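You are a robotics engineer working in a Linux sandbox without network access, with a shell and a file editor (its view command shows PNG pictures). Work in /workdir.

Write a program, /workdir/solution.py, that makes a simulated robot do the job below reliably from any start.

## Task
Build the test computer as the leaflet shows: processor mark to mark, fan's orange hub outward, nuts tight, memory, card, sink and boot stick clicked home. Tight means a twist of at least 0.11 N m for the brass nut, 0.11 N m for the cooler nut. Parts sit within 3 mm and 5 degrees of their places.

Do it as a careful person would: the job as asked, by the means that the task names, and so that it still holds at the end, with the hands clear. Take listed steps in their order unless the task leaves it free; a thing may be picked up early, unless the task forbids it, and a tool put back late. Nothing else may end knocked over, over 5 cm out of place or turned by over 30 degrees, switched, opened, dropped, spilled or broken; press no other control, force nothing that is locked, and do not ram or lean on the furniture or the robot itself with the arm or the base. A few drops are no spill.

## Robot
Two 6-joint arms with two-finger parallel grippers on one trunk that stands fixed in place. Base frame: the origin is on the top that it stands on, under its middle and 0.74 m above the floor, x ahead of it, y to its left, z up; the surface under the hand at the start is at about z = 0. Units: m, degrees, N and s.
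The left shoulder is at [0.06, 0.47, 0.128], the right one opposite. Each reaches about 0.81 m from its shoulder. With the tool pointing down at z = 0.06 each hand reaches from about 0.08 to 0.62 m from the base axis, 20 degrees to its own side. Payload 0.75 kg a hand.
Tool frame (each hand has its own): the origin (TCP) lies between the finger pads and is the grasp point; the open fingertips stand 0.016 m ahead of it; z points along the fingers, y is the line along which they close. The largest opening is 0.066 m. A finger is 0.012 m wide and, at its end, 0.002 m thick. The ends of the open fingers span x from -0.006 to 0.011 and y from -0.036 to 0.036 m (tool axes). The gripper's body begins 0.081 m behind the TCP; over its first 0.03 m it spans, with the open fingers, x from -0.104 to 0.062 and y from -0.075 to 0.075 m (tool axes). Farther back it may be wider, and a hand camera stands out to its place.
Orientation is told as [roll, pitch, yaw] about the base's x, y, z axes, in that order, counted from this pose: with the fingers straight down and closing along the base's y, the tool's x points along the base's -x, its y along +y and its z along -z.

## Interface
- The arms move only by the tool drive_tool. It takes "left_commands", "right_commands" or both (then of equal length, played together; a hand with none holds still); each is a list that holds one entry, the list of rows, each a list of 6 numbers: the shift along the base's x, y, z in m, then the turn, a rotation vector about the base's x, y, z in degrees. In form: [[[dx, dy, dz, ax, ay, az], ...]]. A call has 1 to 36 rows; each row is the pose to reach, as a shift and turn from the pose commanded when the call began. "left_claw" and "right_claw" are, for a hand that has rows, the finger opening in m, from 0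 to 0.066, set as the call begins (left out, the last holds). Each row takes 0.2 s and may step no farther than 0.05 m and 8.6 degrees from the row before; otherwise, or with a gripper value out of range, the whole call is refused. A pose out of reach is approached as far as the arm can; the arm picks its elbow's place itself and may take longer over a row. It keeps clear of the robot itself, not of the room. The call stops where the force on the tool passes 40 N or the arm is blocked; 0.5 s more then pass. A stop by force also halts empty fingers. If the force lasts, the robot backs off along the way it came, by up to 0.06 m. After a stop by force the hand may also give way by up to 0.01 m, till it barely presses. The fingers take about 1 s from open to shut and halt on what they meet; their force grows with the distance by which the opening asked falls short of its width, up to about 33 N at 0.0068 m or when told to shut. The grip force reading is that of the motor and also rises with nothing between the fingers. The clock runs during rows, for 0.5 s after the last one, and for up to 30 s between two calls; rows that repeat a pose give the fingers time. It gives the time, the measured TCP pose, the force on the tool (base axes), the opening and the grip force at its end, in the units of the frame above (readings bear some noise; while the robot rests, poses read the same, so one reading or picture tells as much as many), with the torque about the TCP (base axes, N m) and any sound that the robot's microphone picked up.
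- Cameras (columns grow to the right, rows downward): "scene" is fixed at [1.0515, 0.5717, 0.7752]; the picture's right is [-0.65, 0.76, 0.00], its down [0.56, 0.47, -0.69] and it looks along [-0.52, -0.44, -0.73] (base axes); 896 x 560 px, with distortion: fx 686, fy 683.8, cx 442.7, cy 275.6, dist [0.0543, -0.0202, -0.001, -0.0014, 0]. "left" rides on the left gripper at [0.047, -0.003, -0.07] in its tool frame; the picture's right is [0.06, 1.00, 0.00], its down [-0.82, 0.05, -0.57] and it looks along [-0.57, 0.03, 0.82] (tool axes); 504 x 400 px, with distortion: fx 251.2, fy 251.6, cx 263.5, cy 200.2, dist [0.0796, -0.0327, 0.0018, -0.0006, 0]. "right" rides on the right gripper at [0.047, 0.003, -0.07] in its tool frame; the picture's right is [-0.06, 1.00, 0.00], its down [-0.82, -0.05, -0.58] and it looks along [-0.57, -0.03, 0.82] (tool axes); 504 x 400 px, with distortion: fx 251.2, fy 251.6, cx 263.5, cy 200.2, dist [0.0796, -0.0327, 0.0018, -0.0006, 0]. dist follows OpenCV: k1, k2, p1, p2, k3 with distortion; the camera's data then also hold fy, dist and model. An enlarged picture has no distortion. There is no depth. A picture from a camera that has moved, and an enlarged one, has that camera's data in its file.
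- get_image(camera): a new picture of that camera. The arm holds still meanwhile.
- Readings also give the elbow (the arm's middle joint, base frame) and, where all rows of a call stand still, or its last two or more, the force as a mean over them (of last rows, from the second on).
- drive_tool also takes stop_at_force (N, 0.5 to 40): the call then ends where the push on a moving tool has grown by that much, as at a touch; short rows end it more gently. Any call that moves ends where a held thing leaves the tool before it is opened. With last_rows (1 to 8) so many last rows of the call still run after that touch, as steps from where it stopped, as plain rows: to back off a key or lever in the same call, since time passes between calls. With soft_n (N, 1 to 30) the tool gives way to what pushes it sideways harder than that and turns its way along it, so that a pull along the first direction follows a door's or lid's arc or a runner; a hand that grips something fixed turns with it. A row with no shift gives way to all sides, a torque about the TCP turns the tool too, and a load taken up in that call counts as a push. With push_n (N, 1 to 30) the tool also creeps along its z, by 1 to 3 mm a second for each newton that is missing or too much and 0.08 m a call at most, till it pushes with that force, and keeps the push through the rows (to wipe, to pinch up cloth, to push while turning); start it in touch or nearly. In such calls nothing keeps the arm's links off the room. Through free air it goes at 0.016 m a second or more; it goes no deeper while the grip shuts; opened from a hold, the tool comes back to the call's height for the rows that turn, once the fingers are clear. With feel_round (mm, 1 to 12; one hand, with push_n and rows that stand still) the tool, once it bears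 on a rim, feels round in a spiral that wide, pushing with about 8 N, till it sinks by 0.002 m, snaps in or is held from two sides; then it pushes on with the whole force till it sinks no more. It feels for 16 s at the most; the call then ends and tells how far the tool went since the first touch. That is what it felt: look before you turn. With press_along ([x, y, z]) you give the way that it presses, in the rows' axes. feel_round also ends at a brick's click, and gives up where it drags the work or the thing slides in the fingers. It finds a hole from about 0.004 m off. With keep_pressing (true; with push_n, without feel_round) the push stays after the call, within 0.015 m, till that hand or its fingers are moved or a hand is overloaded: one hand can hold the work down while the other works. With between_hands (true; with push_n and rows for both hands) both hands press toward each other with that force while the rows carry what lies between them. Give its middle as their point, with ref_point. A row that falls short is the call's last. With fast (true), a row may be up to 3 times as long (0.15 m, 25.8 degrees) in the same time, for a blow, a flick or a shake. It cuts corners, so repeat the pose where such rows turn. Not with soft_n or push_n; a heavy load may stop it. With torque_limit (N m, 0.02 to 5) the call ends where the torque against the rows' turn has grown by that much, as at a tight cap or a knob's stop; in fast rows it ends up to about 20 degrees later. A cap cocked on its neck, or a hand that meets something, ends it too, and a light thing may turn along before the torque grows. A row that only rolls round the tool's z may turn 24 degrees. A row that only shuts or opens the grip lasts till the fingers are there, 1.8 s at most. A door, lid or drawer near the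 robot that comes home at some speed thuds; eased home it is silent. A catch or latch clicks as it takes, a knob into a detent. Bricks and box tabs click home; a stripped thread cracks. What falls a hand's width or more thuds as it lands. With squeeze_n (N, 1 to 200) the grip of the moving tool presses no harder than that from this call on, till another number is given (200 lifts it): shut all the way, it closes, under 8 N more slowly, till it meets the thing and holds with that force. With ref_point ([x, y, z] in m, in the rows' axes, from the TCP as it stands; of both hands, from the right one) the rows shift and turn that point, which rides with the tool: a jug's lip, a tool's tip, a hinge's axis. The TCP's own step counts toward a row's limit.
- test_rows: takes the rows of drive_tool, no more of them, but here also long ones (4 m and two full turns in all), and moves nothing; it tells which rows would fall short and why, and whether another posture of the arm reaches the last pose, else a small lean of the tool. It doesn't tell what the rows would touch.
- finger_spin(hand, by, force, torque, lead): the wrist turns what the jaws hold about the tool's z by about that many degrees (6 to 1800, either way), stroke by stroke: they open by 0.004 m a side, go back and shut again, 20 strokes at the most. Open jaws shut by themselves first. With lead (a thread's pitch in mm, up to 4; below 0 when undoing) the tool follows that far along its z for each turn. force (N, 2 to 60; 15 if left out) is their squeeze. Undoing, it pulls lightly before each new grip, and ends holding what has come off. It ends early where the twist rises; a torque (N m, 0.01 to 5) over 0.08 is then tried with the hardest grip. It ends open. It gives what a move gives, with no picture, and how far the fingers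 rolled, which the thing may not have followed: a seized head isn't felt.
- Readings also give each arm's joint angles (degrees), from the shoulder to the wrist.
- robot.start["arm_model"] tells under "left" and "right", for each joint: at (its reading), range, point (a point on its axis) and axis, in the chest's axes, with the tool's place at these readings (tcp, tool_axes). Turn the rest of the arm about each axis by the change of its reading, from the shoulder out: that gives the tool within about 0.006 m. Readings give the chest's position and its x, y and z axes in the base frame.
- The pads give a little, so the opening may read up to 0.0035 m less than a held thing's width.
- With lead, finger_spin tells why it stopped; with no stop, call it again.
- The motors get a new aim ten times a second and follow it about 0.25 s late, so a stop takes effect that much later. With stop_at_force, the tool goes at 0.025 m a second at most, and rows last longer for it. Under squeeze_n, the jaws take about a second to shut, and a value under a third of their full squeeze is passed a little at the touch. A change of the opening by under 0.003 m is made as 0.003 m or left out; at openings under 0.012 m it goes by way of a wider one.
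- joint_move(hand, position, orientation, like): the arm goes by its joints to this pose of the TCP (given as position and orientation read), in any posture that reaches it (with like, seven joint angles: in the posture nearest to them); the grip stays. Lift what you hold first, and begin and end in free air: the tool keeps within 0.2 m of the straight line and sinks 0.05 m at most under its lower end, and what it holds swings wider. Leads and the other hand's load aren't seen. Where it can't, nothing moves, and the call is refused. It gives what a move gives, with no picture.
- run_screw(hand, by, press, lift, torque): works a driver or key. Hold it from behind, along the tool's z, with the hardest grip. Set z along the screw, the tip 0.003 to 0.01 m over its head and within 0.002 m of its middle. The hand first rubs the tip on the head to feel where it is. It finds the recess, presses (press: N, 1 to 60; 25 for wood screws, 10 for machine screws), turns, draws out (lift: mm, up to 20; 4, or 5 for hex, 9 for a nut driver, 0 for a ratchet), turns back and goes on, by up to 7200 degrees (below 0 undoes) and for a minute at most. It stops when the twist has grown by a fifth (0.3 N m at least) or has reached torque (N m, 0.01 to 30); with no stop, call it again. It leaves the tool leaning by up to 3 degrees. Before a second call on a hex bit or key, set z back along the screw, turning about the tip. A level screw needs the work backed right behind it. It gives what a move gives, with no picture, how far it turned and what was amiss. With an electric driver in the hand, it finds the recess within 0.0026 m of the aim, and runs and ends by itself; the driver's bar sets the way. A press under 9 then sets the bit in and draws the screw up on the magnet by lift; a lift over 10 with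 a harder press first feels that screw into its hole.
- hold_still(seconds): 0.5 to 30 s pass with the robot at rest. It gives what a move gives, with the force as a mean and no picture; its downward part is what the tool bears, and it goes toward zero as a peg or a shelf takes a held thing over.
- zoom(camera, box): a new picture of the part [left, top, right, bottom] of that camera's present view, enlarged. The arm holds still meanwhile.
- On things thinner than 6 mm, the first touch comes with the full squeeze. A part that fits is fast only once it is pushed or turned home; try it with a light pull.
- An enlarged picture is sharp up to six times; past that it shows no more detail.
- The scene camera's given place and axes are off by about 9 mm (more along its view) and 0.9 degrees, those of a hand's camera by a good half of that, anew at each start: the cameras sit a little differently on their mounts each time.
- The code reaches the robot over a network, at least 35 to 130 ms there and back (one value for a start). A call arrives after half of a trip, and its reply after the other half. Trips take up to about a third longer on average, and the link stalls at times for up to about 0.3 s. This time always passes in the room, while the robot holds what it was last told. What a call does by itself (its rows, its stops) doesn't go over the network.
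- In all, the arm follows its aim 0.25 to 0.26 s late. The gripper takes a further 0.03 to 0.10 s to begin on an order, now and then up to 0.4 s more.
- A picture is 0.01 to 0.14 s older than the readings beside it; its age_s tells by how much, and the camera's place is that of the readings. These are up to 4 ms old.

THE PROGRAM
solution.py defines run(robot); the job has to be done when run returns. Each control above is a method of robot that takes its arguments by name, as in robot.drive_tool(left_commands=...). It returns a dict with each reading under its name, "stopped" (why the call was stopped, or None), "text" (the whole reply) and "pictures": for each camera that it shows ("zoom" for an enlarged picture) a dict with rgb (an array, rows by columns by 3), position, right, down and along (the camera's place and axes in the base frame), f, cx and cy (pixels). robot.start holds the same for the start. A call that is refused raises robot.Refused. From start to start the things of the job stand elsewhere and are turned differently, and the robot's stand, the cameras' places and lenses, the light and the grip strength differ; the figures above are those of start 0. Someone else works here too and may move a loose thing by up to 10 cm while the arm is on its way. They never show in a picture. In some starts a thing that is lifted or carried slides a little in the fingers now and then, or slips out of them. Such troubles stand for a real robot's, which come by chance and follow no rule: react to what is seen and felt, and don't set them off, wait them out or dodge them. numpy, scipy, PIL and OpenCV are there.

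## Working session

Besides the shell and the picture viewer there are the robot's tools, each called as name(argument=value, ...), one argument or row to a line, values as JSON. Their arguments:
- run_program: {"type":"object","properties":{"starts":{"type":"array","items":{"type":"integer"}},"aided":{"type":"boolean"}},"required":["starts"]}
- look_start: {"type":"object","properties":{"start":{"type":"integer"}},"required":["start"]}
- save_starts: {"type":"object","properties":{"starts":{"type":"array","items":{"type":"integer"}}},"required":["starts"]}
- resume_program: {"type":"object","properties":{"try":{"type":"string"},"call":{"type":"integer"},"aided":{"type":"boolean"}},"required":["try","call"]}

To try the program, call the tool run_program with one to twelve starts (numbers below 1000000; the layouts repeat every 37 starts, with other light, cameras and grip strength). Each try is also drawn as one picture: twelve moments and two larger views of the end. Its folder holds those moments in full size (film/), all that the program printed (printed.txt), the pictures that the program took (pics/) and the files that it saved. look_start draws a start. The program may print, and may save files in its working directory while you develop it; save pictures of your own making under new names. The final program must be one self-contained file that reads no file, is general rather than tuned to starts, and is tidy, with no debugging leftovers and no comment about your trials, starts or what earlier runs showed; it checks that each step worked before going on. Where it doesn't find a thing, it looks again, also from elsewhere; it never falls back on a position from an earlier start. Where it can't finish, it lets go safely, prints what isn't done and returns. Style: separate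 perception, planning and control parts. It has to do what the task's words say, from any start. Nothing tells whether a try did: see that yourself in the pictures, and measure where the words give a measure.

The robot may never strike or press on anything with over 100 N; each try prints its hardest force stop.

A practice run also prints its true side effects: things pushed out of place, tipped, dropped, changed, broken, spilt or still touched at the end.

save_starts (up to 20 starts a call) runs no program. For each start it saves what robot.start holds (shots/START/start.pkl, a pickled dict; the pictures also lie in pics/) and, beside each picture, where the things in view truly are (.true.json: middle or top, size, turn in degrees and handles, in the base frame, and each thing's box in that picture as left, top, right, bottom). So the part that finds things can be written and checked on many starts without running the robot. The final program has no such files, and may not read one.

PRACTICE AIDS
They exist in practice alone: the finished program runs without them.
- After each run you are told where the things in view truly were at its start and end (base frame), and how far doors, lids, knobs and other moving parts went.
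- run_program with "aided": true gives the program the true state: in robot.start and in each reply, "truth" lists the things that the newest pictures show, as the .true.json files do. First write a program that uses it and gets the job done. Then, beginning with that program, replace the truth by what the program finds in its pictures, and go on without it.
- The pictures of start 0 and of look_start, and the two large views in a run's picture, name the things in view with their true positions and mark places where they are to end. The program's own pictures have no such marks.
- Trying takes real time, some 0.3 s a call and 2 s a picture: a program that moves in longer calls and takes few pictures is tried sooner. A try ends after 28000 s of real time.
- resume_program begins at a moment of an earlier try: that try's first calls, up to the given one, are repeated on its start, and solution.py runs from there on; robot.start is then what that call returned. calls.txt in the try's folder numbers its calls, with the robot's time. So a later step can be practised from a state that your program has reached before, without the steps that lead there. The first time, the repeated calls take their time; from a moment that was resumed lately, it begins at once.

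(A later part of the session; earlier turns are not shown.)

```bash
cd /workdir; cat lg; ./lg 023_start93 | cut -c1-220 | head -150
```

```text
#!/bin/bash
# lg RUN [pattern-from] [n]: filtered log
grep -v -E '#|crept|guess|haul|stroke |travel|stops so far|^.[0-9]+ [0-9]+. (lower|push|at grasp|sight) ' runs/$1/log.txt | sed -e 's/np.True_/T/g; s/np.False_/F/g; s/  */ /g' | cut -c1-170
[33 44] SURVEY [('brass nut', array([186.7, 410.3, 0.3, 0.1, 0.1, -1.5])), ('brass nut', array([146.4, 258.1, 4.2, 0.1, 0.1, -0.5])), ('brass nut', array([146.8, 220.7, 3
[56 70] frame [-30. 16.8 -0. 0. 0. 0.2]
[56 70] ===== 0 main board
[56 70] ROUTE main board [('r', 2, 15), ('r', 2, 15)] False
[65 90] grip main board 44.1 44.5 33.5
[67 92] taken [-0.01 0.41 -7.7 ] 44.1 [ 0.3 0. 0.4 0.3 -0.1 -0.3]
[68 96] STOPPED stopped in row 13 (right hand): the held thing left the tool; the commanded pose is now the measured one
[68 96] TEXT stopped in row 13 (right hand): the held thing left the tool; the commanded pose is now the measured one
main board: it slipped out of the right hand
[68 96] TROUBLE Dropped('it slipped out of the right hand') 
[80 138] locate main board 9 0.65 0.04 3 [-31.1 -23.8 29.7 -0.2 -3.2 0.8]
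[80 138] ROUTE main board [('r', 3, 18), ('r', 3, 15)] False
[88 176] grip main board 44.1 44.5 33.1
[90 178] taken [-0.52 0.51 -9.2 ] 44.1 [-0.1 -0. 0.6 0.7 2.1 0. ]
[99 185] enter 0 0.63
[110 194] REVIEW main board [T, T] True 0.0 0.21 [-0.6 1.2 -0.2 -0.2 0. 0. ]
[110 194] ===== 1 brass nut on the board
[110 194] ROUTE brass nut [('l', 3, 22), ('l', 4, 22), ('r', 2, 8), ('r', 1, 8)] False
[119 215] grip brass nut 14.8 15.7 33.0
[121 216] taken [ 0.59 0.9 -4.3 ] 14.8 [ 0.2 -0.1 1.1 0.8 -0.4 -0.3]
[129 227] ROUTE brass nut [('r', 2, 8), ('r', 1, 8)] False
[139 244] grip brass nut 14.8 15.7 33.3
[141 246] taken [-0.51 -0.1 -4.8 ] 14.8 [ 0.5 0.2 -0. -0.6 0.2 0.3]
[149 255] enter 0 0.57
[160 263] REVIEW brass nut [T, False] True 4.2 4.36 [ 0.2 -0. 4.4 -1. -0.2 0.7]
[160 263] STROKE right 180.0 0.06
[180 309] NUT 2.1 [ 0.1 0.2 2.1 0.1 -0. 67.6]
[193 344] NUT -0.0 [-0.5 0.2 0. 0. -0.1 67.6]
[198 357] TWIST 0.11 0.1 23.7 [-0.04 -0.01 -0.01 0.04 0.2 0.11]
[200 357] REVIEW brass nut [T, T] True 0.0 -0.09 [ 0.1 0. -0.1 -0.7 0.2 -1.3]
The brass nut is down, and the fingers slip on it at a twist of about 0.11 N m.
[200 357] ===== 2 brass nut on the board
[200 357] ROUTE brass nut [('l', 3, 22), ('l', 5, 22)] False
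[209 373] grip brass nut 14.4 15.7 33.2
[211 374] taken [-0.41 0.1 -3.9 ] 14.4 [ 0.3 0.2 0. -0.1 -0.2 0.3]
[222 386] enter 0 1.39
[233 394] REVIEW brass nut [T, T] True 4.2 4.17 [-0. -0. 4.2 0.1 0.4 -0.7]
[233 394] STROKE left 75.0 22.48
[252 430] NUT 3.33 [ 0. -0.4 3.4 0. 0. 37.6]
[265 460] NUT 2.45 [ 0.1 -0.3 2.4 0. 0. 37.4]
[278 489] NUT 1.58 [-0.1 -0.4 1.6 0. -0. 37.5]
[291 518] NUT 0.7 [-0. -0.3 0.7 0. -0. 37.5]
[304 549] NUT -0.17 [ 0. -0.3 0. 0.1 -0. 37.5]
[307 555] TWIST 0.08 0.09 23.7 [-0.02 0.03 0. 0.17 0.08 0.07]
[309 555] REVIEW brass nut [T, T] True 0.0 -0.44 [-0. 0.6 -0.4 0.3 -0.3 0.2]
The brass nut is down, and the fingers slip on it at a twist of about 0.08 N m.
[309 555] ===== 3 coin cell
[309 555] ROUTE coin cell [('l', 2, 15), ('l', 2, 90), ('r', 2, 90), ('r', 3, 30)] True
[317 569] grip coin cell 2.0 3.2 33.1
[319 570] taken [ 0.19 0. -3.7 ] 2.0 [-0.2 -0.1 -1.2 0.8 -0.2 -0.9]
[324 580] meet 0.51 20.7 [-5.22 -4.27 -1.29] [ 6.58 -4.93 -0.82]
[325 580] REFUSED it found no way there; nothing moved
[326 582] meet 0.83 20.7 [-4.42 -4.88 -0.79] [ 6.58 -4.93 -0.82]
[327 583] grip coin cell 2.0 3.2 33.4
[330 586] passed [ 0.3 0. -0.5 0.5 0.5 -0.4]
[342 600] enter 0 0.73
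[350 606] REVIEW coin cell [T, False] True 0.0 0.44 [-0. 0.4 0.4 -0. -0. 0.9]
[350 606] ===== 4 chipset sink
chipset sink: no room for the hand
[350 606] TROUBLE Trouble('no room for the hand') 
[360 658] locate chipset sink 13 0.86 2.32 3 [-63.8 279.7 4. 0.2 0.3 85.7]
chipset sink: no room for the hand
[360 658] TROUBLE Trouble('no room for the hand') 
[370 715] locate chipset sink 13 0.85 2.32 3 [-63.8 279.8 3.9 0.2 0.3 85.7]
chipset sink: no room for the hand
[370 715] TROUBLE Trouble('no room for the hand') 
[380 772] locate chipset sink 13 0.84 2.33 3 [-63.8 279.8 3.9 0.2 0.3 85.7]
chipset sink: no room for the hand
[380 772] TROUBLE Trouble('no room for the hand') 
[390 829] locate chipset sink 13 0.85 2.34 3 [-63.8 279.8 4. 0.3 0.2 85.6]
chipset sink: no room for the hand
[390 829] TROUBLE Trouble('no room for the hand') 
[400 886] locate chipset sink 13 0.85 2.27 3 [-63.8 279.8 4. 0.2 0.3 85.7]
chipset sink: no room for the hand
[400 886] TROUBLE Trouble('no room for the hand') 
[410 942] locate chipset sink 13 0.86 2.3 3 [-63.8 279.9 3.9 0.2 0.3 85.7]
chipset sink: no room for the hand
[410 942] TROUBLE Trouble('no room for the hand') 
[420 1000] locate chipset sink 13 0.85 2.33 3 [-63.8 279.8 4. 0.2 0.3 85.7]
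chipset sink: no room for the hand
[420 1000] TROUBLE Trouble('no room for the hand') 
[422 1031] FAILED Traceback (most recent call last):
 File "/workdir/dev/src.py", line 120, in drive_steps
 try: J.carry_out(J.steps[i])
 ~~~~~~~~~~~^^^^^^^^^^^^
 File "/workdir/src/j_job.py", line 235, in carry_out
 raise Trouble(f"giving up on the {step.title}")
src.Trouble: giving up on the chipset sink

4 Trouble('giving up on the chipset sink')
Not done: chipset sink, processor, contact frame, tower cooler, cooler nut, cooler nut, fan, memory stick, memory stick, video card, brass nut on the post, boot stick, sl
[423 1036] ===== 5 processor
[424 1036] twins processor scene [187.2 7.99 9.99 9.99] 195
[424 1036] ROUTE processor [('l', 3, 15), ('l', 5, 15), ('r', 4, 30), ('r', 3, 30)] False
[431 1049] grip processor 34.7 35.0 33.0
[433 1050] taken [ 0.29 -0.8 -4.5 ] 34.7 [-0.7 0.8 -0.2 1. -0.7 0.6]
[442 1060] ROUTE processor [('r', 4, 30), ('r', 3, 30)] False
[452 1076] grip processor 36.3 35.0 32.9
[454 1078] taken [-0.41 0.2 -4.8 ] 36.3 [-0. 0.1 -0.4 -0.1 0.3 0.3]
[463 1085] enter 0 1.29
[474 1094] REVIEW processor [T, T] True 0.0 1.82 [-0.1 -0.4 0.8 2.4 -0.7 0.4]
[474 1094] ===== 6 contact frame
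[474 1094] ROUTE contact frame [('l', 4, 15), ('l', 5, 15), ('r', 4, 30), ('r', 3, 30)] False
[483 1128] grip contact frame 4.3 5.45 33.0
[485 1129] taken [-0.41 0. -4.2 ] 4.3 [ 0.7 -0.2 0.5 -0.6 -0.6 -0.8]
[492 1137] ROUTE contact frame [('r', 4, 30), ('r', 3, 30)] False
[501 1154] grip contact frame 54.6 56.0 32.7
[503 1156] taken [-0.21 -0.1 -4.2 ] 54.6 [-0.2 0. 1. -1.1 0.7 -0.2]
[512 1164] enter 0 0.39
[519 1169] REVIEW contact frame [T, T] True 0.0 0.18 [ 0.4 0.1 -0. 0.3 -0.1 0.7]
[519 1169] ===== 7 tower cooler
[519 1169] ROUTE tower cooler [('l', 2, 30), ('l', 3, 30), ('r', 2, 22), ('r', 2, 22)] False
[527 1182] grip tower cooler 39.8 40.0 32.7
[529 1184] taken [ 1.18 -0.1 -6.7 ] 39.8 [-0.3 0.2 -0.7 -0.1 -0.3 -0.1]
[530 1186] TEXT left hand out of reach, approached as far as the arm can: row 6 (row 6: joint 5 at its end (1 is at the shoulder); short by 0.007 m and 1.0 degrees)
[542 1200] ROUTE tower cooler [('r', 2, 22), ('r', 2, 22)] False
[549 1213] grip tower cooler 39.8 40.0 32.8
[551 1215] taken [ 0.48 0.3 -7.5 ] 39.8 [ 0.6 0.9 -0.7 -0.5 0.3 -0.2]
[561 1230] enter 0 1.11
[565 1234] STUCK [ 0.4 0.3 1.5 0. 0. -0.2]
[570 1238] enter 0 0.57
[577 1243] REVIEW tower cooler [T, T] True 0.0 0.92 [-0.2 0.5 0.6 0.2 -0.2 -0.1]
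[577 1243] ===== 8 cooler nut
[577 1243] ROUTE cooler nut [('l', 3, 22), ('l', 4, 23)] False
[585 1259] grip cooler nut 14.8 15.7 32.9
[587 1260] taken [ 0.89 0.2 -4.3 ] 14.8 [-0.8 0. -0.2 0.1 -0.3 -0.2]
[596 1269] enter 0 0.8
[607 1278] REVIEW cooler nut [T, False] True 4.2 3.89 [ 0.3 -0.2 3.9 1.1 0.1 -0.2]
[607 1278] STROKE left 60.0 30.1
[632 1326] NUT 3.27 [ 0. -0.1 3.3 0. 0. -7.5]
[649 1365] NUT 2.33 [-0.1 -0.1 2.3 0.1 0. -7.5]
[666 1403] NUT 1.4 [-0.2 -0. 1.3 0. 0. -7.5]
[683 1443] NUT 0.47 [-0.2 -0. 0.4 0. 0. -7.4]
[700 1484] NUT -0.47 [-0.4 0.1 -0.1 0. 0.1 -7.4]
[703 1490] TWIST 0.09 0.09 23.7 [0.03 0.01 0.02 0.04 0.11 0.06 0.09 0.09]
[705 1490] REVIEW cooler nut [T, False] True 0.0 -0.4 [ 0.3 -0.6 -0.4 0.6 0.2 -0.9]
The cooler nut is down, and the fingers slip on it at a twist of about 0.09 N m.
[705 1490] ===== 9 cooler nut
[705 1490] ROUTE cooler nut [('l', 3, 22), ('l', 4, 23), ('r', 6, 30), ('r', 2, 30)] False
[714 1516] grip cooler nut 14.8 15.7 33.1
[716 1518] taken [ 0.49 -0. -4.2 ] 14.8 [ 1.1 -0. 1. 0.1 -0.1 -0.6]
[723 1530] ROUTE cooler nut [('r', 6, 30), ('r', 2, 30)] False
[732 1552] grip cooler nut 14.4 15.7 33.1
[734 1553] taken [-0.11 -1.2 -3.3 ] 14.4 [-0.7 0.2 -0.1 0.1 0.4 0. ]
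[743 1562] enter 0 0.63
[755 1572] REVIEW cooler nut [T, T] True 4.2 3.76 [-0.1 -0.4 3.8 -0. 0.5 -0.2]
[755 1572] STROKE right 45.0 37.35
[784 1624] NUT 3.33 [ 0.3 -0.9 3.3 -0.1 -0.3 -97.5]
[805 1664] NUT 2.45 [ 0.4 -0.9 2.4 -0.1 -0.3 -97.5]
[826 1704] NUT 1.58 [ 0.5 -1. 1.6 -0.1 -0.4 -97.5]
```

```bash
cd /workdir; ./lg 023_start93 | cut -c1-200 | sed -n '/===== 16/,$p' | head -30; echo ------; ./lg 023_start82 | cut -c1-200 | sed -n '/===== 10/,/===== 11/p' | head -50; echo -----; ./lg 023_start75 | cut -c1-200 | sed -n '/===== 13/,$p' | head -40
```

```text
[1221 2287] ===== 16 slim drive
[1221 2287] ROUTE slim drive [('l', 1, 22), ('l', 4, 22)] False
[1230 2304] grip slim drive 8.6 9.7 33.3
[1232 2305] taken [ 0.19 0. -4.9 ] 8.6 [-1.6 -0.3 -0.2 0.1 -1. 0.1]
[1233 2307] STOPPED stopped in row 5 (left hand): the held thing left the tool; the commanded pose is now the measured one
[1233 2307] TEXT stopped in row 5 (left hand): the held thing left the tool; the commanded pose is now the measured one
slim drive: it slipped out of the left hand
[1233 2307] TROUBLE Dropped('it slipped out of the left hand') 
[1244 2333] locate slim drive 13 0.85 1.39 3 [ 5.5 281.6 16.9 89.7 1.9 1.3]
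[1244 2333] SWING left 35.14 [ 5.5 281.6 16.9 89.7 1.9 1.3] [ 53.4 283.4 46.9 67.6 70. -67.9] [ 0.42 0.01 -0.91] [ 0.42 0.01 -0.91]
[1250 2372] swung [-0.57 -0.73 0.07] [ 1.3 -0.11 0.4 ] 0.0
[1259 2382] locate slim drive 13 0.85 1.35 3 [ 8. 281.2 17.3 89.7 1.7 1.1]
[1259 2382] SWING left 35.14 [ 8. 281.2 17.3 89.7 1.7 1.1] [ 55.9 282.9 47.3 67.7 69.9 -68.1] [ 0.42 0.01 -0.91] [ 0.42 0.01 -0.91]
[1264 2420] swung [ 0.46 -0.87 2.17] [ 4.48 -4.02 -0.01] 0.0
[1272 2430] locate slim drive 13 0.85 1.38 3 [ 12.3 281.3 17.5 89.7 1.6 1. ]
[1272 2430] SWING left 35.16 [ 12.3 281.3 17.5 89.7 1.6 1. ] [ 60.2 282.8 47.4 67.8 69.8 -68.2] [ 0.42 0.01 -0.91] [ 0.42 0.01 -0.91]
[1277 2468] swung [-0.81 0.12 0.47] [-1.19 0.8 1.7 ] 0.0
[1285 2478] locate slim drive 13 0.86 1.46 3 [ 15.3 281.4 17.4 89.7 1.4 0.8]
[1285 2478] SWING left 35.17 [ 15.3 281.4 17.4 89.7 1.4 0.8] [ 63.2 282.7 47.3 68. 69.7 -68.4] [ 0.42 0.01 -0.91] [ 0.42 0.01 -0.91]
[1290 2515] swung [-0.3 -0.47 -0.06] [-0.9 1.21 -1.3 ] 0.0
[1298 2525] locate slim drive 13 0.85 1.44 3 [ 17.8 281.3 17.4 89.7 1.2 0.6]
[1298 2525] SWING left 35.17 [ 17.8 281.3 17.4 89.7 1.2 0.6] [ 65.7 282.4 47.4 68.2 69.6 -68.6] [ 0.42 0.01 -0.91] [ 0.42 0.01 -0.91]
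[1303 2563] swung [ 0.22 -0.44 1.44] [-4.28 2.72 0.81] 0.0
[1311 2573] locate slim drive 13 0.85 1.48 3 [ 20.6 281.2 17.5 89.8 1.2 0.6]
[1311 2573] SWING left 35.19 [ 20.6 281.2 17.5 89.8 1.2 0.6] [ 68.6 282.2 47.5 68.3 69.7 -68.6] [ 0.42 0.01 -0.91] [ 0.42 0.01 -0.91]
[1316 2612] swung [ 1.31 -0.44 2.68] [ 3.78 -3.42 0.89] 0.0
[1324 2622] locate slim drive 13 0.85 1.47 3 [ 22.6 281.2 17.7 89.8 1.1 0.4]
[1324 2622] SWING left 35.19 [ 22.6 281.2 17.7 89.8 1.1 0.4] [ 70.5 282.1 47.6 68.4 69.6 -68.7] [ 0.42 0.01 -0.91] [ 0.42 0.01 -0.91]
[1331 2662] swung [-1.03 -0.05 -1.31] [-1.19 0.51 1.5 ] 0.0
[1339 2672] locate slim drive 13 0.85 1.47 3 [ 22.4 281.3 17.4 89.8 1.1 0.4]
------
[798 1320] ===== 10 fan
[799 1320] twins fan scene [-244. 244.] 244
[799 1320] ROUTE fan [('l', 4, 0), ('l', 2, 0), ('r', 4, 30), ('r', 3, 30)] False
[808 1336] grip fan 24.1 25.0 32.7
[810 1338] taken [-0.29 -0.21 -4.2 ] 24.1 [ 1.3 0.6 0.1 -0.4 0.8 -0. ]
[811 1344] STOPPED stopped in row 22 (left hand): the held thing left the tool; the commanded pose is now the measured one
[811 1344] TEXT heard: thud | stopped in row 22 (left hand): the held thing left the tool; the commanded pose is now the measured one
fan: it slipped out of the left hand
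[811 1344] TROUBLE Dropped('it slipped out of the left hand') 
[821 1368] locate fan 13 0.9 0.78 3 [-106.7 163.6 24.4 90. 2.1 2.1]
[821 1368] SWING left 36.08 [-106.7 163.6 24.4 90. 2.1 2.1] [-167.1 160.8 51.8 71.3 -68. 71.2] [-0.42 -0.02 -0.91] [-0.42 -0.02 -0.91]
[827 1411] swung [-0.6 -0.41 -1.49] [-3.8 3.99 -1.72] 0.0
[837 1427] locate fan 7 0.85 1.07 3 [-113.6 161.8 24.2 90. 0.6 0.7]
[837 1427] SWING left 29.68 [-113.6 161.8 24.2 90. 0.6 0.7] [-174.1 160.9 51.7 69.9 -68.9 69.9] [-0.42 -0.01 -0.91] [-0.42 -0.01 -0.91]
[843 1466] swung [ 0.56 -0.04 0. ] [ 0.8 -0.79 2. ] 0.0
[853 1480] locate fan 11 0.89 1.05 3 [-124.6 163.1 24.3 90. 1.9 2. ]
[853 1480] SWING left 29.08 [-124.6 163.1 24.3 90. 1.9 2. ] [-185.1 160.5 51.7 71.1 -68.1 71.1] [-0.57 -0.02 -0.82] [-0.57 -0.02 -0.82]
[859 1521] swung [-0.04 -0.16 1.35] [-2.81 2.3 0.98] 0.0
[869 1535] locate fan 13 0.9 1.11 3 [-129. 83.5 24.2 -90. -2.1 2. ]
[869 1535] SWING left 31.97 [-129. 83.5 24.2 -90. -2.1 2. ] [-189.5 80.7 51.6 -67.4 -70.5 -67.4] [-0.42 -0.02 -0.91] [-0.42 -0.02 -0.91]
[874 1574] swung [ 0.13 -0.82 0.34] [ 5.11 -5.89 -0.26] 0.0
[884 1586] locate fan 13 0.9 1.08 3 [-140.1 164.1 24.2 90. 2.8 2.9]
fan: no room to raise the fan
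[884 1586] TROUBLE Trouble('no room to raise the fan') 
[893 1639] locate fan 13 0.91 0.95 3 [-140. 164.1 24.2 90. 2.8 2.9]
fan: no room to raise the fan
[893 1639] TROUBLE Trouble('no room to raise the fan') 
[903 1695] locate fan 13 0.91 0.9 3 [-140. 164.1 24.2 90. 2.8 2.9]
fan: no room to raise the fan
[903 1695] TROUBLE Trouble('no room to raise the fan') 
[913 1751] locate fan 13 0.91 0.89 3 [-140. 164.2 24.3 90. 2.8 2.9]
fan: no room to raise the fan
[913 1751] TROUBLE Trouble('no room to raise the fan') 
[923 1810] locate fan 13 0.91 0.9 3 [-140. 164.1 24.2 90. 2.8 2.9]
fan: no room to raise the fan
[923 1810] TROUBLE Trouble('no room to raise the fan') 
[933 1865] locate fan 13 0.92 0.92 3 [-140. 164.1 24.2 90. 2.8 2.9]
fan: no room to raise the fan
[933 1865] TROUBLE Trouble('no room to raise the fan') 
[943 1918] locate fan 13 0.92 0.89 3 [-140. 164.1 24.2 90. 2.8 2.9]
fan: no room to raise the fan
[943 1918] TROUBLE Trouble('no room to raise the fan') 
[945 1949] FAILED Traceback (most recent call last):
 File "/workdir/dev/src.py", line 120, in drive_steps
 try: J.carry_out(J.steps[i])
 ~~~~~~~~~~~^^^^^^^^^^^^
 File "/workdir/src/j_job.py", line 235, in carry_out
 raise Trouble(f"giving up on the {step.title}")
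src.Trouble: giving up on the fan

-----
[1001 1687] ===== 13 video card
[1001 1687] SWING right 4.23 [-114.7 -331.6 47.1 136.6 1.2 -116.2] [-116.8 -212.7 88.1 73.8 -61.7 -61.7] [ 0.12 0.61 -0.78] [ 0.13 -0.03 -0.99]
[1012 1710] swung [0.91 1.47 2.09] [-0.99 -4.9 -6.5 ] 2.0
[1020 1720] locate video card 12 0.48 0.3 1 [-132.1 -175.9 94.1 76.2 -65.8 -29.7]
video card: the video card doesn't stand
[1020 1720] TROUBLE Missing("the video card doesn't stand") 
[1029 1777] locate video card 10 0.79 0.45 3 [-137. -166.6 91.8 79.8 -61.5 -35.1]
[1029 1777] ROUTE video card [('r', 8, 26), ('r', 2, 71), ('l', 2, 71), ('l', 4, 23)] True
[1033 1808] STOPPED stopped (right hand): the force on the tool passed its limit at 40 N (the readings are from after the stop); the commanded pose is now the measured on
[1033 1808] BLOCKED [ 6.84 -12.47 -22.18] [-0.7 1.4 1.3]
video card: the video card isn't where it was
[1038 1809] TROUBLE Missing("the video card isn't where it was") 
[1047 1834] locate video card 9 0.5 0.12 2 [-157.2 -140.6 81.6 77.7 -51.6 -19.5]
[1063 1956] locate video card 9 0.51 0.35 3 [-224.6 -246.4 90.6 19.1 99.1 88.5]
video card: no room for the hand
[1063 1956] TROUBLE Trouble('no room for the hand') 
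[1072 2015] locate video card 11 0.62 0.09 3 [-159.1 -140. 80.6 77.6 -50. -17.5]
[1072 2015] ROUTE video card [('r', 23, 42), ('r', 3, 103), ('l', 1, 65), ('l', 3, 30)] True
[1077 2052] STOPPED stopped (right hand): the force on the tool passed its limit at 40 N (the readings are from after the stop); the commanded pose is now the measured on
[1082 2057] STOPPED stopped (right hand): the force on the tool passed its limit at 46 N (the readings are from after the stop); the commanded pose is now the measured on
[1082 2057] BLOCKED [ 30.48 -17.55 -46.08] [-0.69 -2. -2.7 ]
video card: the video card isn't where it was
[1087 2058] TROUBLE Missing("the video card isn't where it was") 
[1101 2119] locate video card 13 0.42 -0.76 2 [-143.4 -298.9 -3. 0. -3.9 0.4]
[1108 2180] locate video card 13 0.32 -0.08 1 [-285.7 -256.1 -4.8 10. 10.1 71.6]
[1117 2224] locate video card 13 0.25 0.02 1 [-234.9 -230.2 0.2 9.1 -16. -90. ]
[1133 2408] locate video card 1 0.1 -2.11 0 [ 103.9 13.1 157. -59.6 -141.2 59.3]
[1140 2445] locate video card 13 0.31 -0.13 1 [-250.9 -242. 0.8 9.1 -9.9 67.6]
[1149 2496] locate video card 13 0.38 -1.19 2 [-120. -310. -3.4 -1.2 -10.9 0.3]
[1162 2614] locate video card 13 0.26 -0.09 1 [-178.5 -181.8 145.4 83.3 120.4 -103.1]
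[1177 2804] TIME UP
time up
[1177 2804] RSS 591 cpu 1331.69
```

```bash
cd /workdir; cat src/j_job.py; cat src/b_parts.py
```

```text
# ======================================================================================
# The job, step by step as the leaflet shows it
# ======================================================================================

ATTEMPTS, PATIENCE = 8, 1000
NEARBY, STANDING, ANYWHERE = (0.17, True), (2.0, False), (2.0, True)


@dataclass(eq=False)
class Step:
    """A seat and the parts of which any one may go into it."""
    title: str
    parts: list
    seat: Seat


def leaflet_steps(world):
    frame, board = world.frame, world.board
    return ([Step("main board", [board], Seat(frame, at(0, -42, 25.6)))]
            + [Step("brass nut on the board", world.brass_nuts, Seat(frame, at(*spot, 25.6))) for spot in BOARD_STUDS]
            + [Step("coin cell", [world.coin], Seat(board, at(83, -5, 1.7))),
               Step("chipset sink", [world.sink], Seat(board, at(79, 45, 1.5))),
               Step("processor", [world.processor], Seat(board, at(20, 0, 2.75))),
               Step("contact frame", [world.contact_frame], Seat(board, at(20, 0, 0))),
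               Step("tower cooler", [world.cooler], Seat(board, at(20, 0, 7.4)))]
            + [Step("cooler nut", world.cooler_nuts, Seat(board, at(*spot, 18.4))) for spot in COOLER_STUDS]
            + [Step("fan", [world.fan], Seat(world.cooler, at(0, -33, 27)))]
            + [Step("memory stick", [stick], Seat(board, at(*MEMORY_SLOTS[slot], 2.7))) for stick, slot in zip(world.memory, (2, 0))]
            + [Step("video card", [world.card], Seat(board, at(-80, 20, 2.8))),
               Step("brass nut on the post", world.brass_nuts, Seat(frame, at(*POST, 139.6))),
               Step("boot stick", [world.boot_stick], Seat(board, at(83, -45.5, 3.7)))]
            + [Step("slim drive", [drive], Seat(frame, at(*bay, 16.3))) for drive, bay in zip(world.drives, BAYS)])


class Job:
    def __init__(self, robot, start):
        self.robot, self.world = robot, World(start)
        self.eyes = Eyes(robot, self.world, start)
        self.skills = Skills(robot, self.world, self.eyes)
        self.steps = leaflet_steps(self.world)
        self.estimate = self.world.estimate
        self.seated, self.done, self.oriented, self.pressed = {}, [], set(), []

    def calibrate(self):
        """Find the trays from the scene camera, then learn each arm's errors from its own camera's views of them."""
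        world, eyes, skills = self.world, self.eyes, self.skills
        views = (eyes.view("scene") if attempt else eyes.plain["scene"] for attempt in range(4))
        if not any(eyes.measure(view, world.table, eyes.fixtures(), effort=4 + 6 * attempt) for attempt, view in enumerate(views)):
            raise Trouble("the trays aren't seen")
        for arm in world.arms.values():
            eyes.measure_fingers(eyes.plain[arm.name], arm, 2)
        for arm in world.arms.values():
            skills.rest(arm)
        for corners in BENCH_HALVES[:2]:
            eyes.measure(eyes.view("scene", corners), world.table, eyes.fixtures())
        for part in world.parts:
            if part.kind.size > 0.05:
                part.known = eyes.inspect("scene", part, None, World.RESTING, least=0.52)[1]
        for arm in world.arms.values():
            for x, y, distance in ((0.05, 0.33, 0.3), (0.08, 0.2, 0.24)):
                point = np.array([x, y * arm.side, 0])
                if skills.look_at(point, distance, arms=[arm]):
                    view = eyes.view(arm.name)
                    eyes.measure_fingers(view, arm)
                    eyes.measure(view, world.table, eyes.fixtures(), effort=3)
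                    eyes.spot(arm.name, view, [part for part in world.unknown if part.kind.stands], point, 0.25)

    def survey(self):
        """Find the parts that aren't in their holders, and pull the frame within easy reach."""
        world, skills = self.world, self.skills
        self.calibrate()
        for part in world.unknown:
            try:
                part.known or skills.search(part, [STANDING] if part.kind.stands else [NEARBY, ANYWHERE])
            except Missing as missing:
                print(missing)
        note("SURVEY", [(part.name, dd(at(), part.pose)) for part in world.parts if part.moved or not part.known])
        drag = plan_drag(world)
        try:
            if drag:
                skills.drag_frame(*drag)
        except Trouble as trouble:
            print(trouble)
            skills.withdraw()
            self.eyes.find_frame()

    def lose(self, part):
        """Forget where a part is, but for a hint at where to look first."""
        part.haunts.append(part.pose)
        self.estimate.attach(part, self.world.table, part.pose, ASTRAY)
        self.seated.pop(part, None)
        self.oriented.discard(part)
        part.known = False

    def choose(self, step):
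        """Of the parts that fit a seat, the one that is easiest to take."""
        def cost(part):
            try:
                return plan_pick(self.world, part).cost + 20 * (1 - part.pose[2, 2]) if part.known else 1000
            except Trouble:
                return 500

        spare = [part for part in step.parts if part not in self.seated]
        return spare[0] if len(spare) == 1 else min(spare, key=cost)

    def orient(self, part):
        if len(part.kind.twins) > 1 and part not in self.oriented and not lies_flat(part):
            self.skills.orient(part)
            self.oriented.add(part)

    def bring(self, part, seat):
        """Carry a part to its seat, by way of the other hand or of a place to stand if need be. Tells the last stance."""
        world, skills = self.world, self.skills
        for _ in range(10):
            if not world.holder(part) and lies_flat(part):
                skills.stand_up(part)
                self.oriented.discard(part)
                continue
            self.orient(part)
            try:
                route = plan_route(world, part, seat)
            except NoRoute:
                if world.holder(part):
                    skills.put_aside(part)
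                    raise
                skills.take(part, plan_pick(world, part))
                continue
            note("ROUTE", part.name, [(s.arm.name[0], round(s.cost), round(np.degrees(np.arccos(-s.tool[2, 2]))) if s.place is not None else 0) for s in route.stances], route.in_air)
            stances = route.stances
            if not world.holder(part):
                skills.take(part, stances[0])
                if skills.has_slid(part, stances[0]):
                    continue
            if len(stances) == 2:
                return stances[1]
            if not route.in_air:
                skills.park(part, stances[1])
                continue
            skills.pass_over(part, stances[1], stances[2])
            if len(stances) == 4 and not skills.has_slid(part, stances[3]):
                return stances[3]
        raise Trouble(f"the {part.name} doesn't get nearer to its place")

    def nearest_seat(self, part, seat):
        """Of the ways in which a part may sit in a seat, the one nearest to how it lies."""
        turn = max(part.kind.alike, key=lambda turn: np.trace(inverse(seat.pose @ turn) @ part.pose))
        return Seat(seat.base, seat.local @ turn)

    def lies_in(self, part, seat):
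        move, turn = difference(self.nearest_seat(part, seat).pose, part.pose)
        return np.linalg.norm(move[:2]) < 2 * MM and move[2] < 0.4 * (part.kind.mouth + 1.5 * part.kind.snug) * MM and (
            np.linalg.norm(turn[:2] if part.kind.screws else turn) < (10 if part.kind is COIN else 4) * DEG)

    def place(self, part, seat):
        """Put a part into its seat and click it home if it is of that kind."""
        world, skills, kind = self.world, self.skills, part.kind
        height = kind.snug * MM
        self.orient(part)
        if not world.holder(part) and self.lies_in(part, seat):
            seat, clicked, sits = self.nearest_seat(part, seat), False, True
            height = np.clip(skills.offset(part, seat)[2] + MM, 0, height) if kind.screws else height
            self.estimate.attach(part, seat.base, raised(height)(seat.local), LET_GO)
        else:
            stance = self.bring(part, seat)
            seat = Seat(seat.base, inverse(seat.base.pose) @ stance.place)
            clicked = skills.set_in(part, seat, stance)
            sits = clicked or skills.review(stance.arm.name, part, seat, height)
        near = np.linalg.norm(skills.offset(part, seat)) < height + 4 * MM
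        if not clicked and not kind.screws and (sits == kind.clicks or kind is MEMORY) and near:
            stance = plan_press(world, part)
            clicked = skills.press(part, stance, 56 if kind.clicks else 8)
            sits = clicked or skills.review(stance.arm.name, part, seat, height)
            self.pressed.append(part)
        silent = kind.clicks and self.pressed.count(part) > 1 and clearance(part, seat) < 0.5 * height + 0.5 * MM
        if not sits or kind.clicks and not clicked and not silent:
            raise Trouble(f"the {part.name} isn't home")
        skills.note_seated(part, seat, height * kind.screws)
        if kind is FAN:
            skills.orient(part)
            if not self.lies_in(part, seat):
                raise Trouble("the fan's orange hub doesn't face outward")
        self.seated[part] = seat
        self.forget_tries()

    def forget_tries(self):
        for arm in self.world.arms.values():
            arm.tried.clear()

    def tighten(self, nut):
        """Turn a nut until it is felt to be tight and seen to be down. One that sinks too low is upside down."""
        skills = self.skills
        for attempt in range(4):
            seat = self.seated[nut]
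            stance, angle = plan_stroke(self.world, nut, seat)
            note("STROKE", stance.arm.name, angle / DEG, np.degrees(np.arccos(-stance.tool[2, 2])))
            twist = skills.screw(nut, seat, stance, angle)
            skills.review(stance.arm.name, nut, seat, 0)
            offset = skills.offset(nut, seat)
            if np.linalg.norm(offset[:2]) > 3 * MM or offset[2] > nut.kind.mouth * MM - MM:
                raise Missing(f"the {nut.name} isn't on its stud")
            if offset[2] < -2 * MM and twist < TIGHT_TWIST / 2:
                self.estimate.attach(nut, seat.base, nut.local @ NUT_FLIP, LET_GO)
                self.place(nut, self.seated.pop(nut))
                continue
            down = offset[2] < (1.4 if twist > TIGHT_TWIST else 1.0) * MM
            skills.note_seated(nut, seat, 0 if down else offset[2])
            if down and twist > TIGHT_TWIST / (1 + attempt):
                print(f"The {nut.name} is down, and the fingers slip on it at a twist of about {twist:.2f} N m.")
                return
        raise Trouble(f"the {nut.name} doesn't come tight")

    def carry_out(self, step):
        """Do one step, and try again from how things then stand whenever it goes wrong."""
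        self.forget_tries()
        part, deadline = self.choose(step), self.skills.clock + PATIENCE
        for _ in range(ATTEMPTS):
            if self.skills.clock > deadline:
                break
            try:
                if not part.known:
                    self.skills.search(part, [NEARBY, ANYWHERE] if part.haunts else [STANDING, ANYWHERE])
                if part not in self.seated:
                    self.place(part, step.seat)
                if part.kind.screws:
                    self.tighten(part)
                self.done.append(step)
                return
            except Exception as trouble:
                print(f"{step.title}: {trouble}")
                note("TROUBLE", repr(trouble), "" if isinstance(trouble, Trouble) else __import__("traceback").format_exc())
                self.skills.withdraw()
                if not self.skills.holds(part) and (part not in self.seated or isinstance(trouble, Missing)):
                    self.lose(part)
                    self.eyes.find_frame()
        raise Trouble(f"giving up on the {step.title}")

    def finish(self):
        """Put down what is still held, take the hands away and tell what isn't done."""
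        for arm in self.world.arms.values():
            try:
                for part in filter(self.skills.holds, self.world.family(arm.tool)):
                    self.skills.put_aside(part)
                self.skills.rest(arm)
            except Exception as trouble:
                print(trouble)
        left = [step.title for step in self.steps if step not in self.done]
        print("Not done: " + ", ".join(left) if left else "The test computer is built.")

    def run(self):
        try:
            self.survey()
            for step in self.steps:
                self.carry_out(step)
        except Exception as trouble:
            print(trouble)
        finally:
            self.finish()


def run(robot):
    Job(robot, first_look(robot)).run()
# ======================================================================================
# The kinds of part: how each may be gripped, how it may lie, and what it takes to seat it
# ======================================================================================


@dataclass
class Pinch:
    """Two opposite faces: their normal, distance, and the spots between them for the pads, best first (mm)."""
    axis: np.ndarray
    width: float
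    spots: list
    sweep: float = 60

    def tools(self, inward):
        """Tool poses with their costs, leaning about the line between the pads by up to the sweep from a direction."""
        angles = [angle for angle in np.arange(-180, 180, 7.5) if abs(angle) <= self.sweep]
        for (*spot, cost), angle, side in product(self.spots, angles, (1, -1)):
            along, across = rot(self.axis * angle * DEG) @ inward, side * self.axis
            axes = np.c_[np.cross(across, along), across, along]
            yield pose(axes, np.array(spot) * MM - axes @ PAD), cost


@dataclass
class Grasps:
    """Tool poses in a part's frame, with the width gripped and a cost for each."""
    tools: np.ndarray
    widths: np.ndarray
    costs: np.ndarray
    checked: dict = field(default_factory=dict)

    @staticmethod
    def listed(entries):
        """Grasps from a list of (tool, width, cost), without repeats."""
        found = {fingerprint(entry[0]): entry for entry in reversed(entries)}
        return Grasps(*map(np.array, zip(*found.values()))) if found else None

    def free(self, index, shape):
        """Whether the open hand keeps clear of the part itself."""
        if index not in self.checked:
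            hand = hand_bodies(self.tools[index], opened(self.widths[index], 2.5 * MM))
            self.checked[index] = gap(skin(hand), [(shape, at())], MM) >= 0.15 * MM
        return self.checked[index]


@dataclass(eq=False)
class Kind:
    """Heights are in millimetres above the seat: of its mouth, of the part before it is fastened, and of letting go.
    Pinches serve while it is upright, holds when it has fallen. Of the turns that leave its outline as it is,
    alike ones give other ways to sit in the seat, twins differ in colour, and the same ones can't be told apart."""
    shape: Shape
    pinches: list
    holds: list
    mouth: float
    snug: float = 0.0
    let_go: float = 0.0
    alike: list = field(default_factory=lambda: [at()])
    twins: list = field(default_factory=lambda: [at()])
    same: list = field(default_factory=lambda: [at()])
    clicks: bool = False
    screws: bool = False
    stands: bool = False
    focus: tuple = (0, 0, 0)
    crown: tuple = (0, 0)
    aside: tuple = (0, 0, 0)
    weight: float = 0.1
    play: float = 0.0

    @cached_property
    def middle(self):
        return (self.shape.low + self.shape.high) / 2

    @cached_property
    def size(self):
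        return np.linalg.norm(self.shape.high - self.shape.low) / 2

    @cached_property
    def attitudes(self):
        """The ways in which it stands or lies steadily on a level top, as far as their outlines differ."""
        found = {}
        for tip, yaw in product((0 * X, 90 * X, -90 * X, 90 * Y, -90 * Y, 180 * X), range(0, 360, 15)):
            turned = at(yaw=yaw) @ pose(rot(tip * DEG))
            looks = (pose((turned @ a @ b @ c)[:3, :3]) for a, b, c in product(self.alike, self.twins, self.same))
            extent = np.abs(pose(rot(tip * DEG))[:3, :3]) @ (self.shape.high - self.shape.low)
            if extent[:2].min() > 0.24 * extent[2]:
                found.setdefault(min(map(fingerprint, looks)), turned[:3, :3])
        return sorted(found.values(), key=lambda axes: -round(axes[2, 2]))

    @cached_property
    def grasps(self):
        found = []
        for pinch in self.pinches:
            inward = -Z if abs(pinch.axis[2]) < 0.5 else X
            for tool, cost in pinch.tools(inward):
                found += [(turn @ tool, pinch.width * MM, cost) for turn in self.alike]
        return Grasps.listed(found)

    def righted(self, place):
        """The most upright of the poses that can't be told from a given one."""
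        return max((place @ turn for turn in self.same), key=lambda each: 10 * each[2, 2] + np.trace(each))

    def lying_grasps(self, place):
        """Grasps from above on a part that lies any way: deep enough to reach its faces, yet clear of what it lies on."""
        found = []
        for hold, turn in product(self.holds, self.alike):
            down = -(place @ turn)[2, :3]
            if abs(hold.axis @ down) > 0.8:
                continue
            floor = (self.shape.skin @ down).max()
            for tool, cost in hold.tools(unit(down - hold.axis * (hold.axis @ down))):
                lowest = (carry(tool, TIP) @ down).max() + abs(hold.axis @ down) * hold.width * MM / 2
                for lift in max(lowest - floor + 0.8 * MM, 0) + np.array([0, 2.5 * MM]):
                    if lift * (tool[:3, 2] @ down) < 4.9 * MM and lift * abs(tool[:3, 0] @ down) < 3 * MM:
                        found.append((turn @ shift(-lift * down) @ tool, hold.width * MM, cost + 4 + lift / MM))
        return Grasps.listed(found)


def fingerprint(matrix):
    return np.round(matrix[:3] * [99.7, 99.7, 99.7, 1997]).astype(int).tobytes()


def turns(count, axis=Z, centre=(0, 0, 0)):
    return [turn_about(axis * 2 * np.pi * index / count, np.array(centre) * MM) for index in range(count)]


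def grid(xs, ys, zs, middle=(0, 0), cost=0.0):
    """Spots for the pads: the worse the farther from the middle, and each level a little worse than the one before."""
    return [(x, y, z, cost + np.hypot(x - middle[0], y - middle[1]) / 15 + 0.4 * rank)
            for x, y, (rank, z) in product(xs, ys, enumerate(zs))]


def nut_kind(colour):
    return Kind(nut(colour), [Pinch(Y, 15.7, grid([0], [0], (8, 9.5, 12)))],
                [Pinch(Y, 15.7, grid([0], [0], [7.9])), Pinch(Z, 12.9, grid([0], [0], [6.45]))],
                mouth=7.2, snug=4.2, alike=turns(24), stands=True, screws=True)


BOARD = Kind(board(), [Pinch(Y, 44.5, grid([3.4], [0], (4.8, 5.6, 6.4), (3.4, 0)), 45),
                       Pinch(X, 44.5, grid([20], [16.6], (4.8, 5.6, 6.4), (20, 0)), 45)], [], mouth=9, weight=3)
BRASS_NUT, COOLER_NUT = nut_kind(BRASS), nut_kind(GUNMETAL)
NUT_FLIP = turn_about(X * np.pi, 7.9 * MM * Z)
COIN = Kind(coin(), [Pinch(X, 3.2, grid([0], [0], (15, 17, 19)), 0)], [Pinch(Y, 20, grid([0], [0], [10]))],
            mouth=8.4, alike=turns(24, X, (0, 0, 10)), play=4.5)
SINK = Kind(sink(), [Pinch(X, 24, grid([0], (0, -9, 9), (9, 12))), Pinch(Y, 36, grid([0], [0], (9, 12)))],
            [Pinch(axis, width, grid([0], [0], [8.5])) for axis, width in ((X, 24), (Y, 36), (Z, 17))],
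            mouth=3.5, snug=1.1, alike=turns(2), clicks=True, stands=True)
PROCESSOR = Kind(processor(), [Pinch(axis, 35, grid([0], [0], (5.6, 6.3, 7, 7.6)), 40) for axis in (X, Y)],
                 [Pinch(axis, 35, grid([0], [0], [2.3])) for axis in (X, Y)], mouth=2, twins=turns(4), stands=True)
CONTACT_FRAME = Kind(
    contact_frame(),
    [Pinch(Y, 56, grid((0, -18, 18), [0], (5, 5.8, 6.6))), Pinch(X, 56, grid([0], (0, -18, 18), (5, 5.8, 6.6))),
     Pinch(Y, 5.45, grid([0], (25.3, -25.3), (5, 5.8, 6.6))), Pinch(X, 5.45, grid((25.3, -25.3), [0], (5, 5.8, 6.6)))],
    [Pinch(Y, 5.45, grid((0, -15, 15), (25.3, -25.3), [3.25])), Pinch(X, 5.45, grid((25.3, -25.3), (0, -15, 15), [3.25])),
     Pinch(Z, 6.5, grid((25.3, -25.3), (25.3, 0, -25.3), [3.25]) + grid([0], (25.3, -25.3), [3.25]))],
    mouth=4.7, same=[a @ b for a, b in product(turns(4), turns(2, X, (0, 0, 3.25)))], stands=True)
COOLER = Kind(cooler(), [Pinch(Y, 40, grid((0, -22, 22), [0], (92, 99)), 100)],
              [Pinch(Y, 40, grid((-28, 28), [0], (80, 95))), Pinch(X, 18.2, grid([0], (-50, 50), [9.5])),
               Pinch(X, 35.6, grid([0], (-12, 12), [4]))], mouth=10, weight=3, stands=True)
FAN = Kind(fan(), [Pinch(Y, 25, grid([0], [0], [77]) + grid((-30, 30), [0], [74]), 100)],
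           [Pinch(Y, 25, grid((-35, 0, 35), [0], (75, 5)) + grid((-35, 35), [0], [40]))],
           mouth=45, let_go=10, twins=turns(2), same=turns(4, Y, (0, 0, 40)), weight=1, aside=(0, -6, 0), stands=True)
MEMORY = Kind(memory(), [Pinch(Y, 6.6, grid((0, -15, 15, -30, 30, -50, 52), [0], (29, 34)), 100)],
              [Pinch(Y, 6.6, grid((0, -25, 25, -52, 52), [0], (30, 17))), Pinch(Z, 40, grid((0, -20, 20, -40, 40), [0], [20]))],
              mouth=4.5, snug=0.7, twins=turns(2), clicks=True, weight=0.3)
CARD_TAB = Pinch(Z, 1.6, grid([14], [111], [111.2]))
CARD = Kind(card(), [Pinch(X, 30.8, grid([14.6], (0, -20, 20, -45, 45), [92], (14.6, 0))
                           + grid([14.6], (0, -20, 20), (76, 62), (14.6, 0), 2), 100)],
            [Pinch(X, 30.8, grid([14.6], (0, -35, 35, -70, 80), (95, 22), (14.6, 0)) + grid([14.6], (-70, 80), [58], (14.6, 0)))],
            mouth=8.2, snug=1.6, clicks=True, focus=(7, 55, 55), crown=(4, 0), weight=3)
BOOT_STICK = Kind(boot_stick(), [Pinch(X, 9.1, grid([0], (0, -5, 5), (36, 41, 31, 26, 21)), 90),
                                 Pinch(Y, 18, grid([0], [0], (36, 41, 22)), 90)],
                  [Pinch(axis, width, grid([0], [0], (28, 38, 18))) for axis, width in ((X, 9.1), (Y, 18))],
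                  mouth=7.6, snug=4, same=turns(2), clicks=True)
DRIVE = Kind(drive(), [Pinch(Y, 9.7, grid((0, -20, 20), [0], [88]), 100)],
             [Pinch(Y, 9.7, grid((-28, 0, 28), [0], (92, 8)) + grid((-28, 28), [0], [50]))],
             mouth=31, same=turns(2), weight=0.6)
```

```bash
cd /workdir; grep -c . runs/020_start*/log.txt 2>/dev/null | head -1; for r in runs/016_* runs/020_* runs/023_*; do [ -f $r/log.txt ] && grep -H -B3 "TROUBLE Dropped" $r/log.txt | grep -E "STOPPED|slipped|empty|fell" | sed -e 's/runs.//; s/.log.txt//' | cut -c1-110; done; grep -h "locate fan" runs/020_start30/log.txt | head -3; grep -h "locate.*\(fan\|drive\)" runs/01[5-9]*/log.txt runs/021*/log.txt | sed 's/  */ /g' | cut -c1-100 | head -40
```

```text
runs/020_start20/log.txt:1085
016_start148-[546 861]    STOPPED stopped in row 6 (left hand): the held thing left the tool; the commanded po
016_start148-processor: it slipped out of the left hand
016_start148:[546 861] TROUBLE Dropped('it slipped out of the left hand') 
016_start148-[718 1110]    STOPPED stopped in row 1 (right hand): the held thing left the tool; the commanded 
016_start148-tower cooler: it slipped out of the right hand
016_start148:[718 1110] TROUBLE Dropped('it slipped out of the right hand') 
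016_start151-[79 107]    STOPPED stopped in row 13 (right hand): the held thing left the tool; the commanded p
016_start151-main board: it slipped out of the right hand
016_start151:[79 107] TROUBLE Dropped('it slipped out of the right hand') 
016_start154-[998 1766]    STOPPED stopped in row 3 (right hand): the held thing left the tool; the commanded 
016_start154-fan: it slipped out of the right hand
016_start154:[998 1766] TROUBLE Dropped('it slipped out of the right hand') 
016_start162-[652 1123]    STOPPED stopped in row 9 (left hand): the held thing left the tool; the commanded p
016_start162-cooler nut: it slipped out of the left hand
016_start162:[652 1123] TROUBLE Dropped('it slipped out of the left hand') 
020_start23-[67 92]    STOPPED stopped in row 6 (right hand): the held thing left the tool; the commanded pose
020_start23-main board: it slipped out of the right hand
020_start23:[67 92] TROUBLE Dropped('it slipped out of the right hand') 
020_start23-[514 843]    STOPPED stopped in row 28 (right hand): the held thing left the tool; the commanded p
020_start23-tower cooler: it slipped out of the right hand
020_start23:[514 843] TROUBLE Dropped('it slipped out of the right hand') 
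020_start30-[68 88]    STOPPED stopped in row 10 (right hand): the held thing left the tool; the commanded pos
020_start30-main board: it slipped out of the right hand
020_start30:[68 88] TROUBLE Dropped('it slipped out of the right hand') 
020_start30-[800 1278]    STOPPED stopped in row 13 (left hand): the held thing left the tool; the commanded p
020_start30-fan: it slipped out of the left hand
020_start30:[800 1278] TROUBLE Dropped('it slipped out of the left hand') 
023_start82-[396 582]    STOPPED stopped in row 4 (left hand): the held thing left the tool; the commanded pos
023_start82-contact frame: it slipped out of the left hand
023_start82:[396 582] TROUBLE Dropped('it slipped out of the left hand') 
023_start82-[811 1344]    STOPPED stopped in row 22 (left hand): the held thing left the tool; the commanded p
023_start82-fan: it slipped out of the left hand
023_start82:[811 1344] TROUBLE Dropped('it slipped out of the left hand') 
023_start93-[68 96]    STOPPED stopped in row 13 (right hand): the held thing left the tool; the commanded pos
023_start93-main board: it slipped out of the right hand
023_start93:[68 96] TROUBLE Dropped('it slipped out of the right hand') 
023_start93-[1233 2307]    STOPPED stopped in row 5 (left hand): the held thing left the tool; the commanded p
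023_start93-slim drive: it slipped out of the left hand
023_start93:[1233 2307] TROUBLE Dropped('it slipped out of the left hand') 
[810 1297] locate fan 13 0.85 0.73 3 [-64.8 187.8  23.9  88.8 -16.8 -16.7]
[820 1348] locate fan 13 0.85 0.73 3 [-64.7 187.8  24.   88.8 -16.8 -16.7]
[830 1402] locate fan 13 0.84 0.76 3 [-64.7 187.8  24.   88.8 -16.8 -16.7]
[155 212] locate fan 6 3 0.81 0.39 3 [-89.8 235.1 4.9 -0.2 0.2 0.1]
[140 204] locate fan 19 3 0.81 1.77 3 [-242.2 277.2 0.2 -0.1 0.2 33.8]
[170 285] locate fan 19 13 0.8 1.64 3 [-165.7 259.7 8.1 -3. -10.6 30. ]
[194 358] locate fan 22 4 0.81 1.89 3 [-242.3 269.8 11.8 48.5 94.6 94.2]
[213 415] locate fan 20 10 0.77 1.5 3 [-247.9 266. 11.4 48.2 94.4 94.3]
[231 478] locate fan 14 11 0.19 0.77 0 [-188.2 318.1 79.3 78.2 151.5 -18.4]
[241 535] locate fan 27 0 0.81 1.7 3 [-177.2 316.1 12.1 82.3 -42.9 -42.4]
[257 590] locate fan 23 13 0.77 1.48 3 [-248.4 266. 11.5 48.2 94.2 94.4]
[274 652] locate fan 21 16 0.79 1.64 3 [-178.2 315.8 12. 82.4 -42.7 -42.5]
[290 713] locate fan 26 13 0.78 1.67 3 [-248.6 265.2 11.4 47.9 94.6 94.6]
[308 775] locate fan 21 14 0.82 1.6 3 [-178.6 315.5 12.2 82.4 -42.4 -42. ]
[72 110] locate slim drive 4 2 0.77 0.76 3 [ 9.7 299.9 4.4 -0.7 0. -0.2]
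[1012 1789] locate fan 10 0.7 1.06 3 [-94. 55. 26.1 0.9 0.7 90.1]
[238 285] locate fan 13 0.76 1.2 3 [-81.6 27.3 25.7 -0.1 -0. -88.6]
[239 306] locate slim drive 11 0.78 0.42 3 [ 11.3 300.1 4.5 -0.3 0. 0. ]
[305 468] locate fan 13 0.79 0.08 3 [-84.3 235.2 9.3 -0. -7.4 0.2]
[192 260] locate slim drive 11 0.84 0.79 3 [ 10.1 300.9 4.7 -0.1 -0.2 0.4]
```

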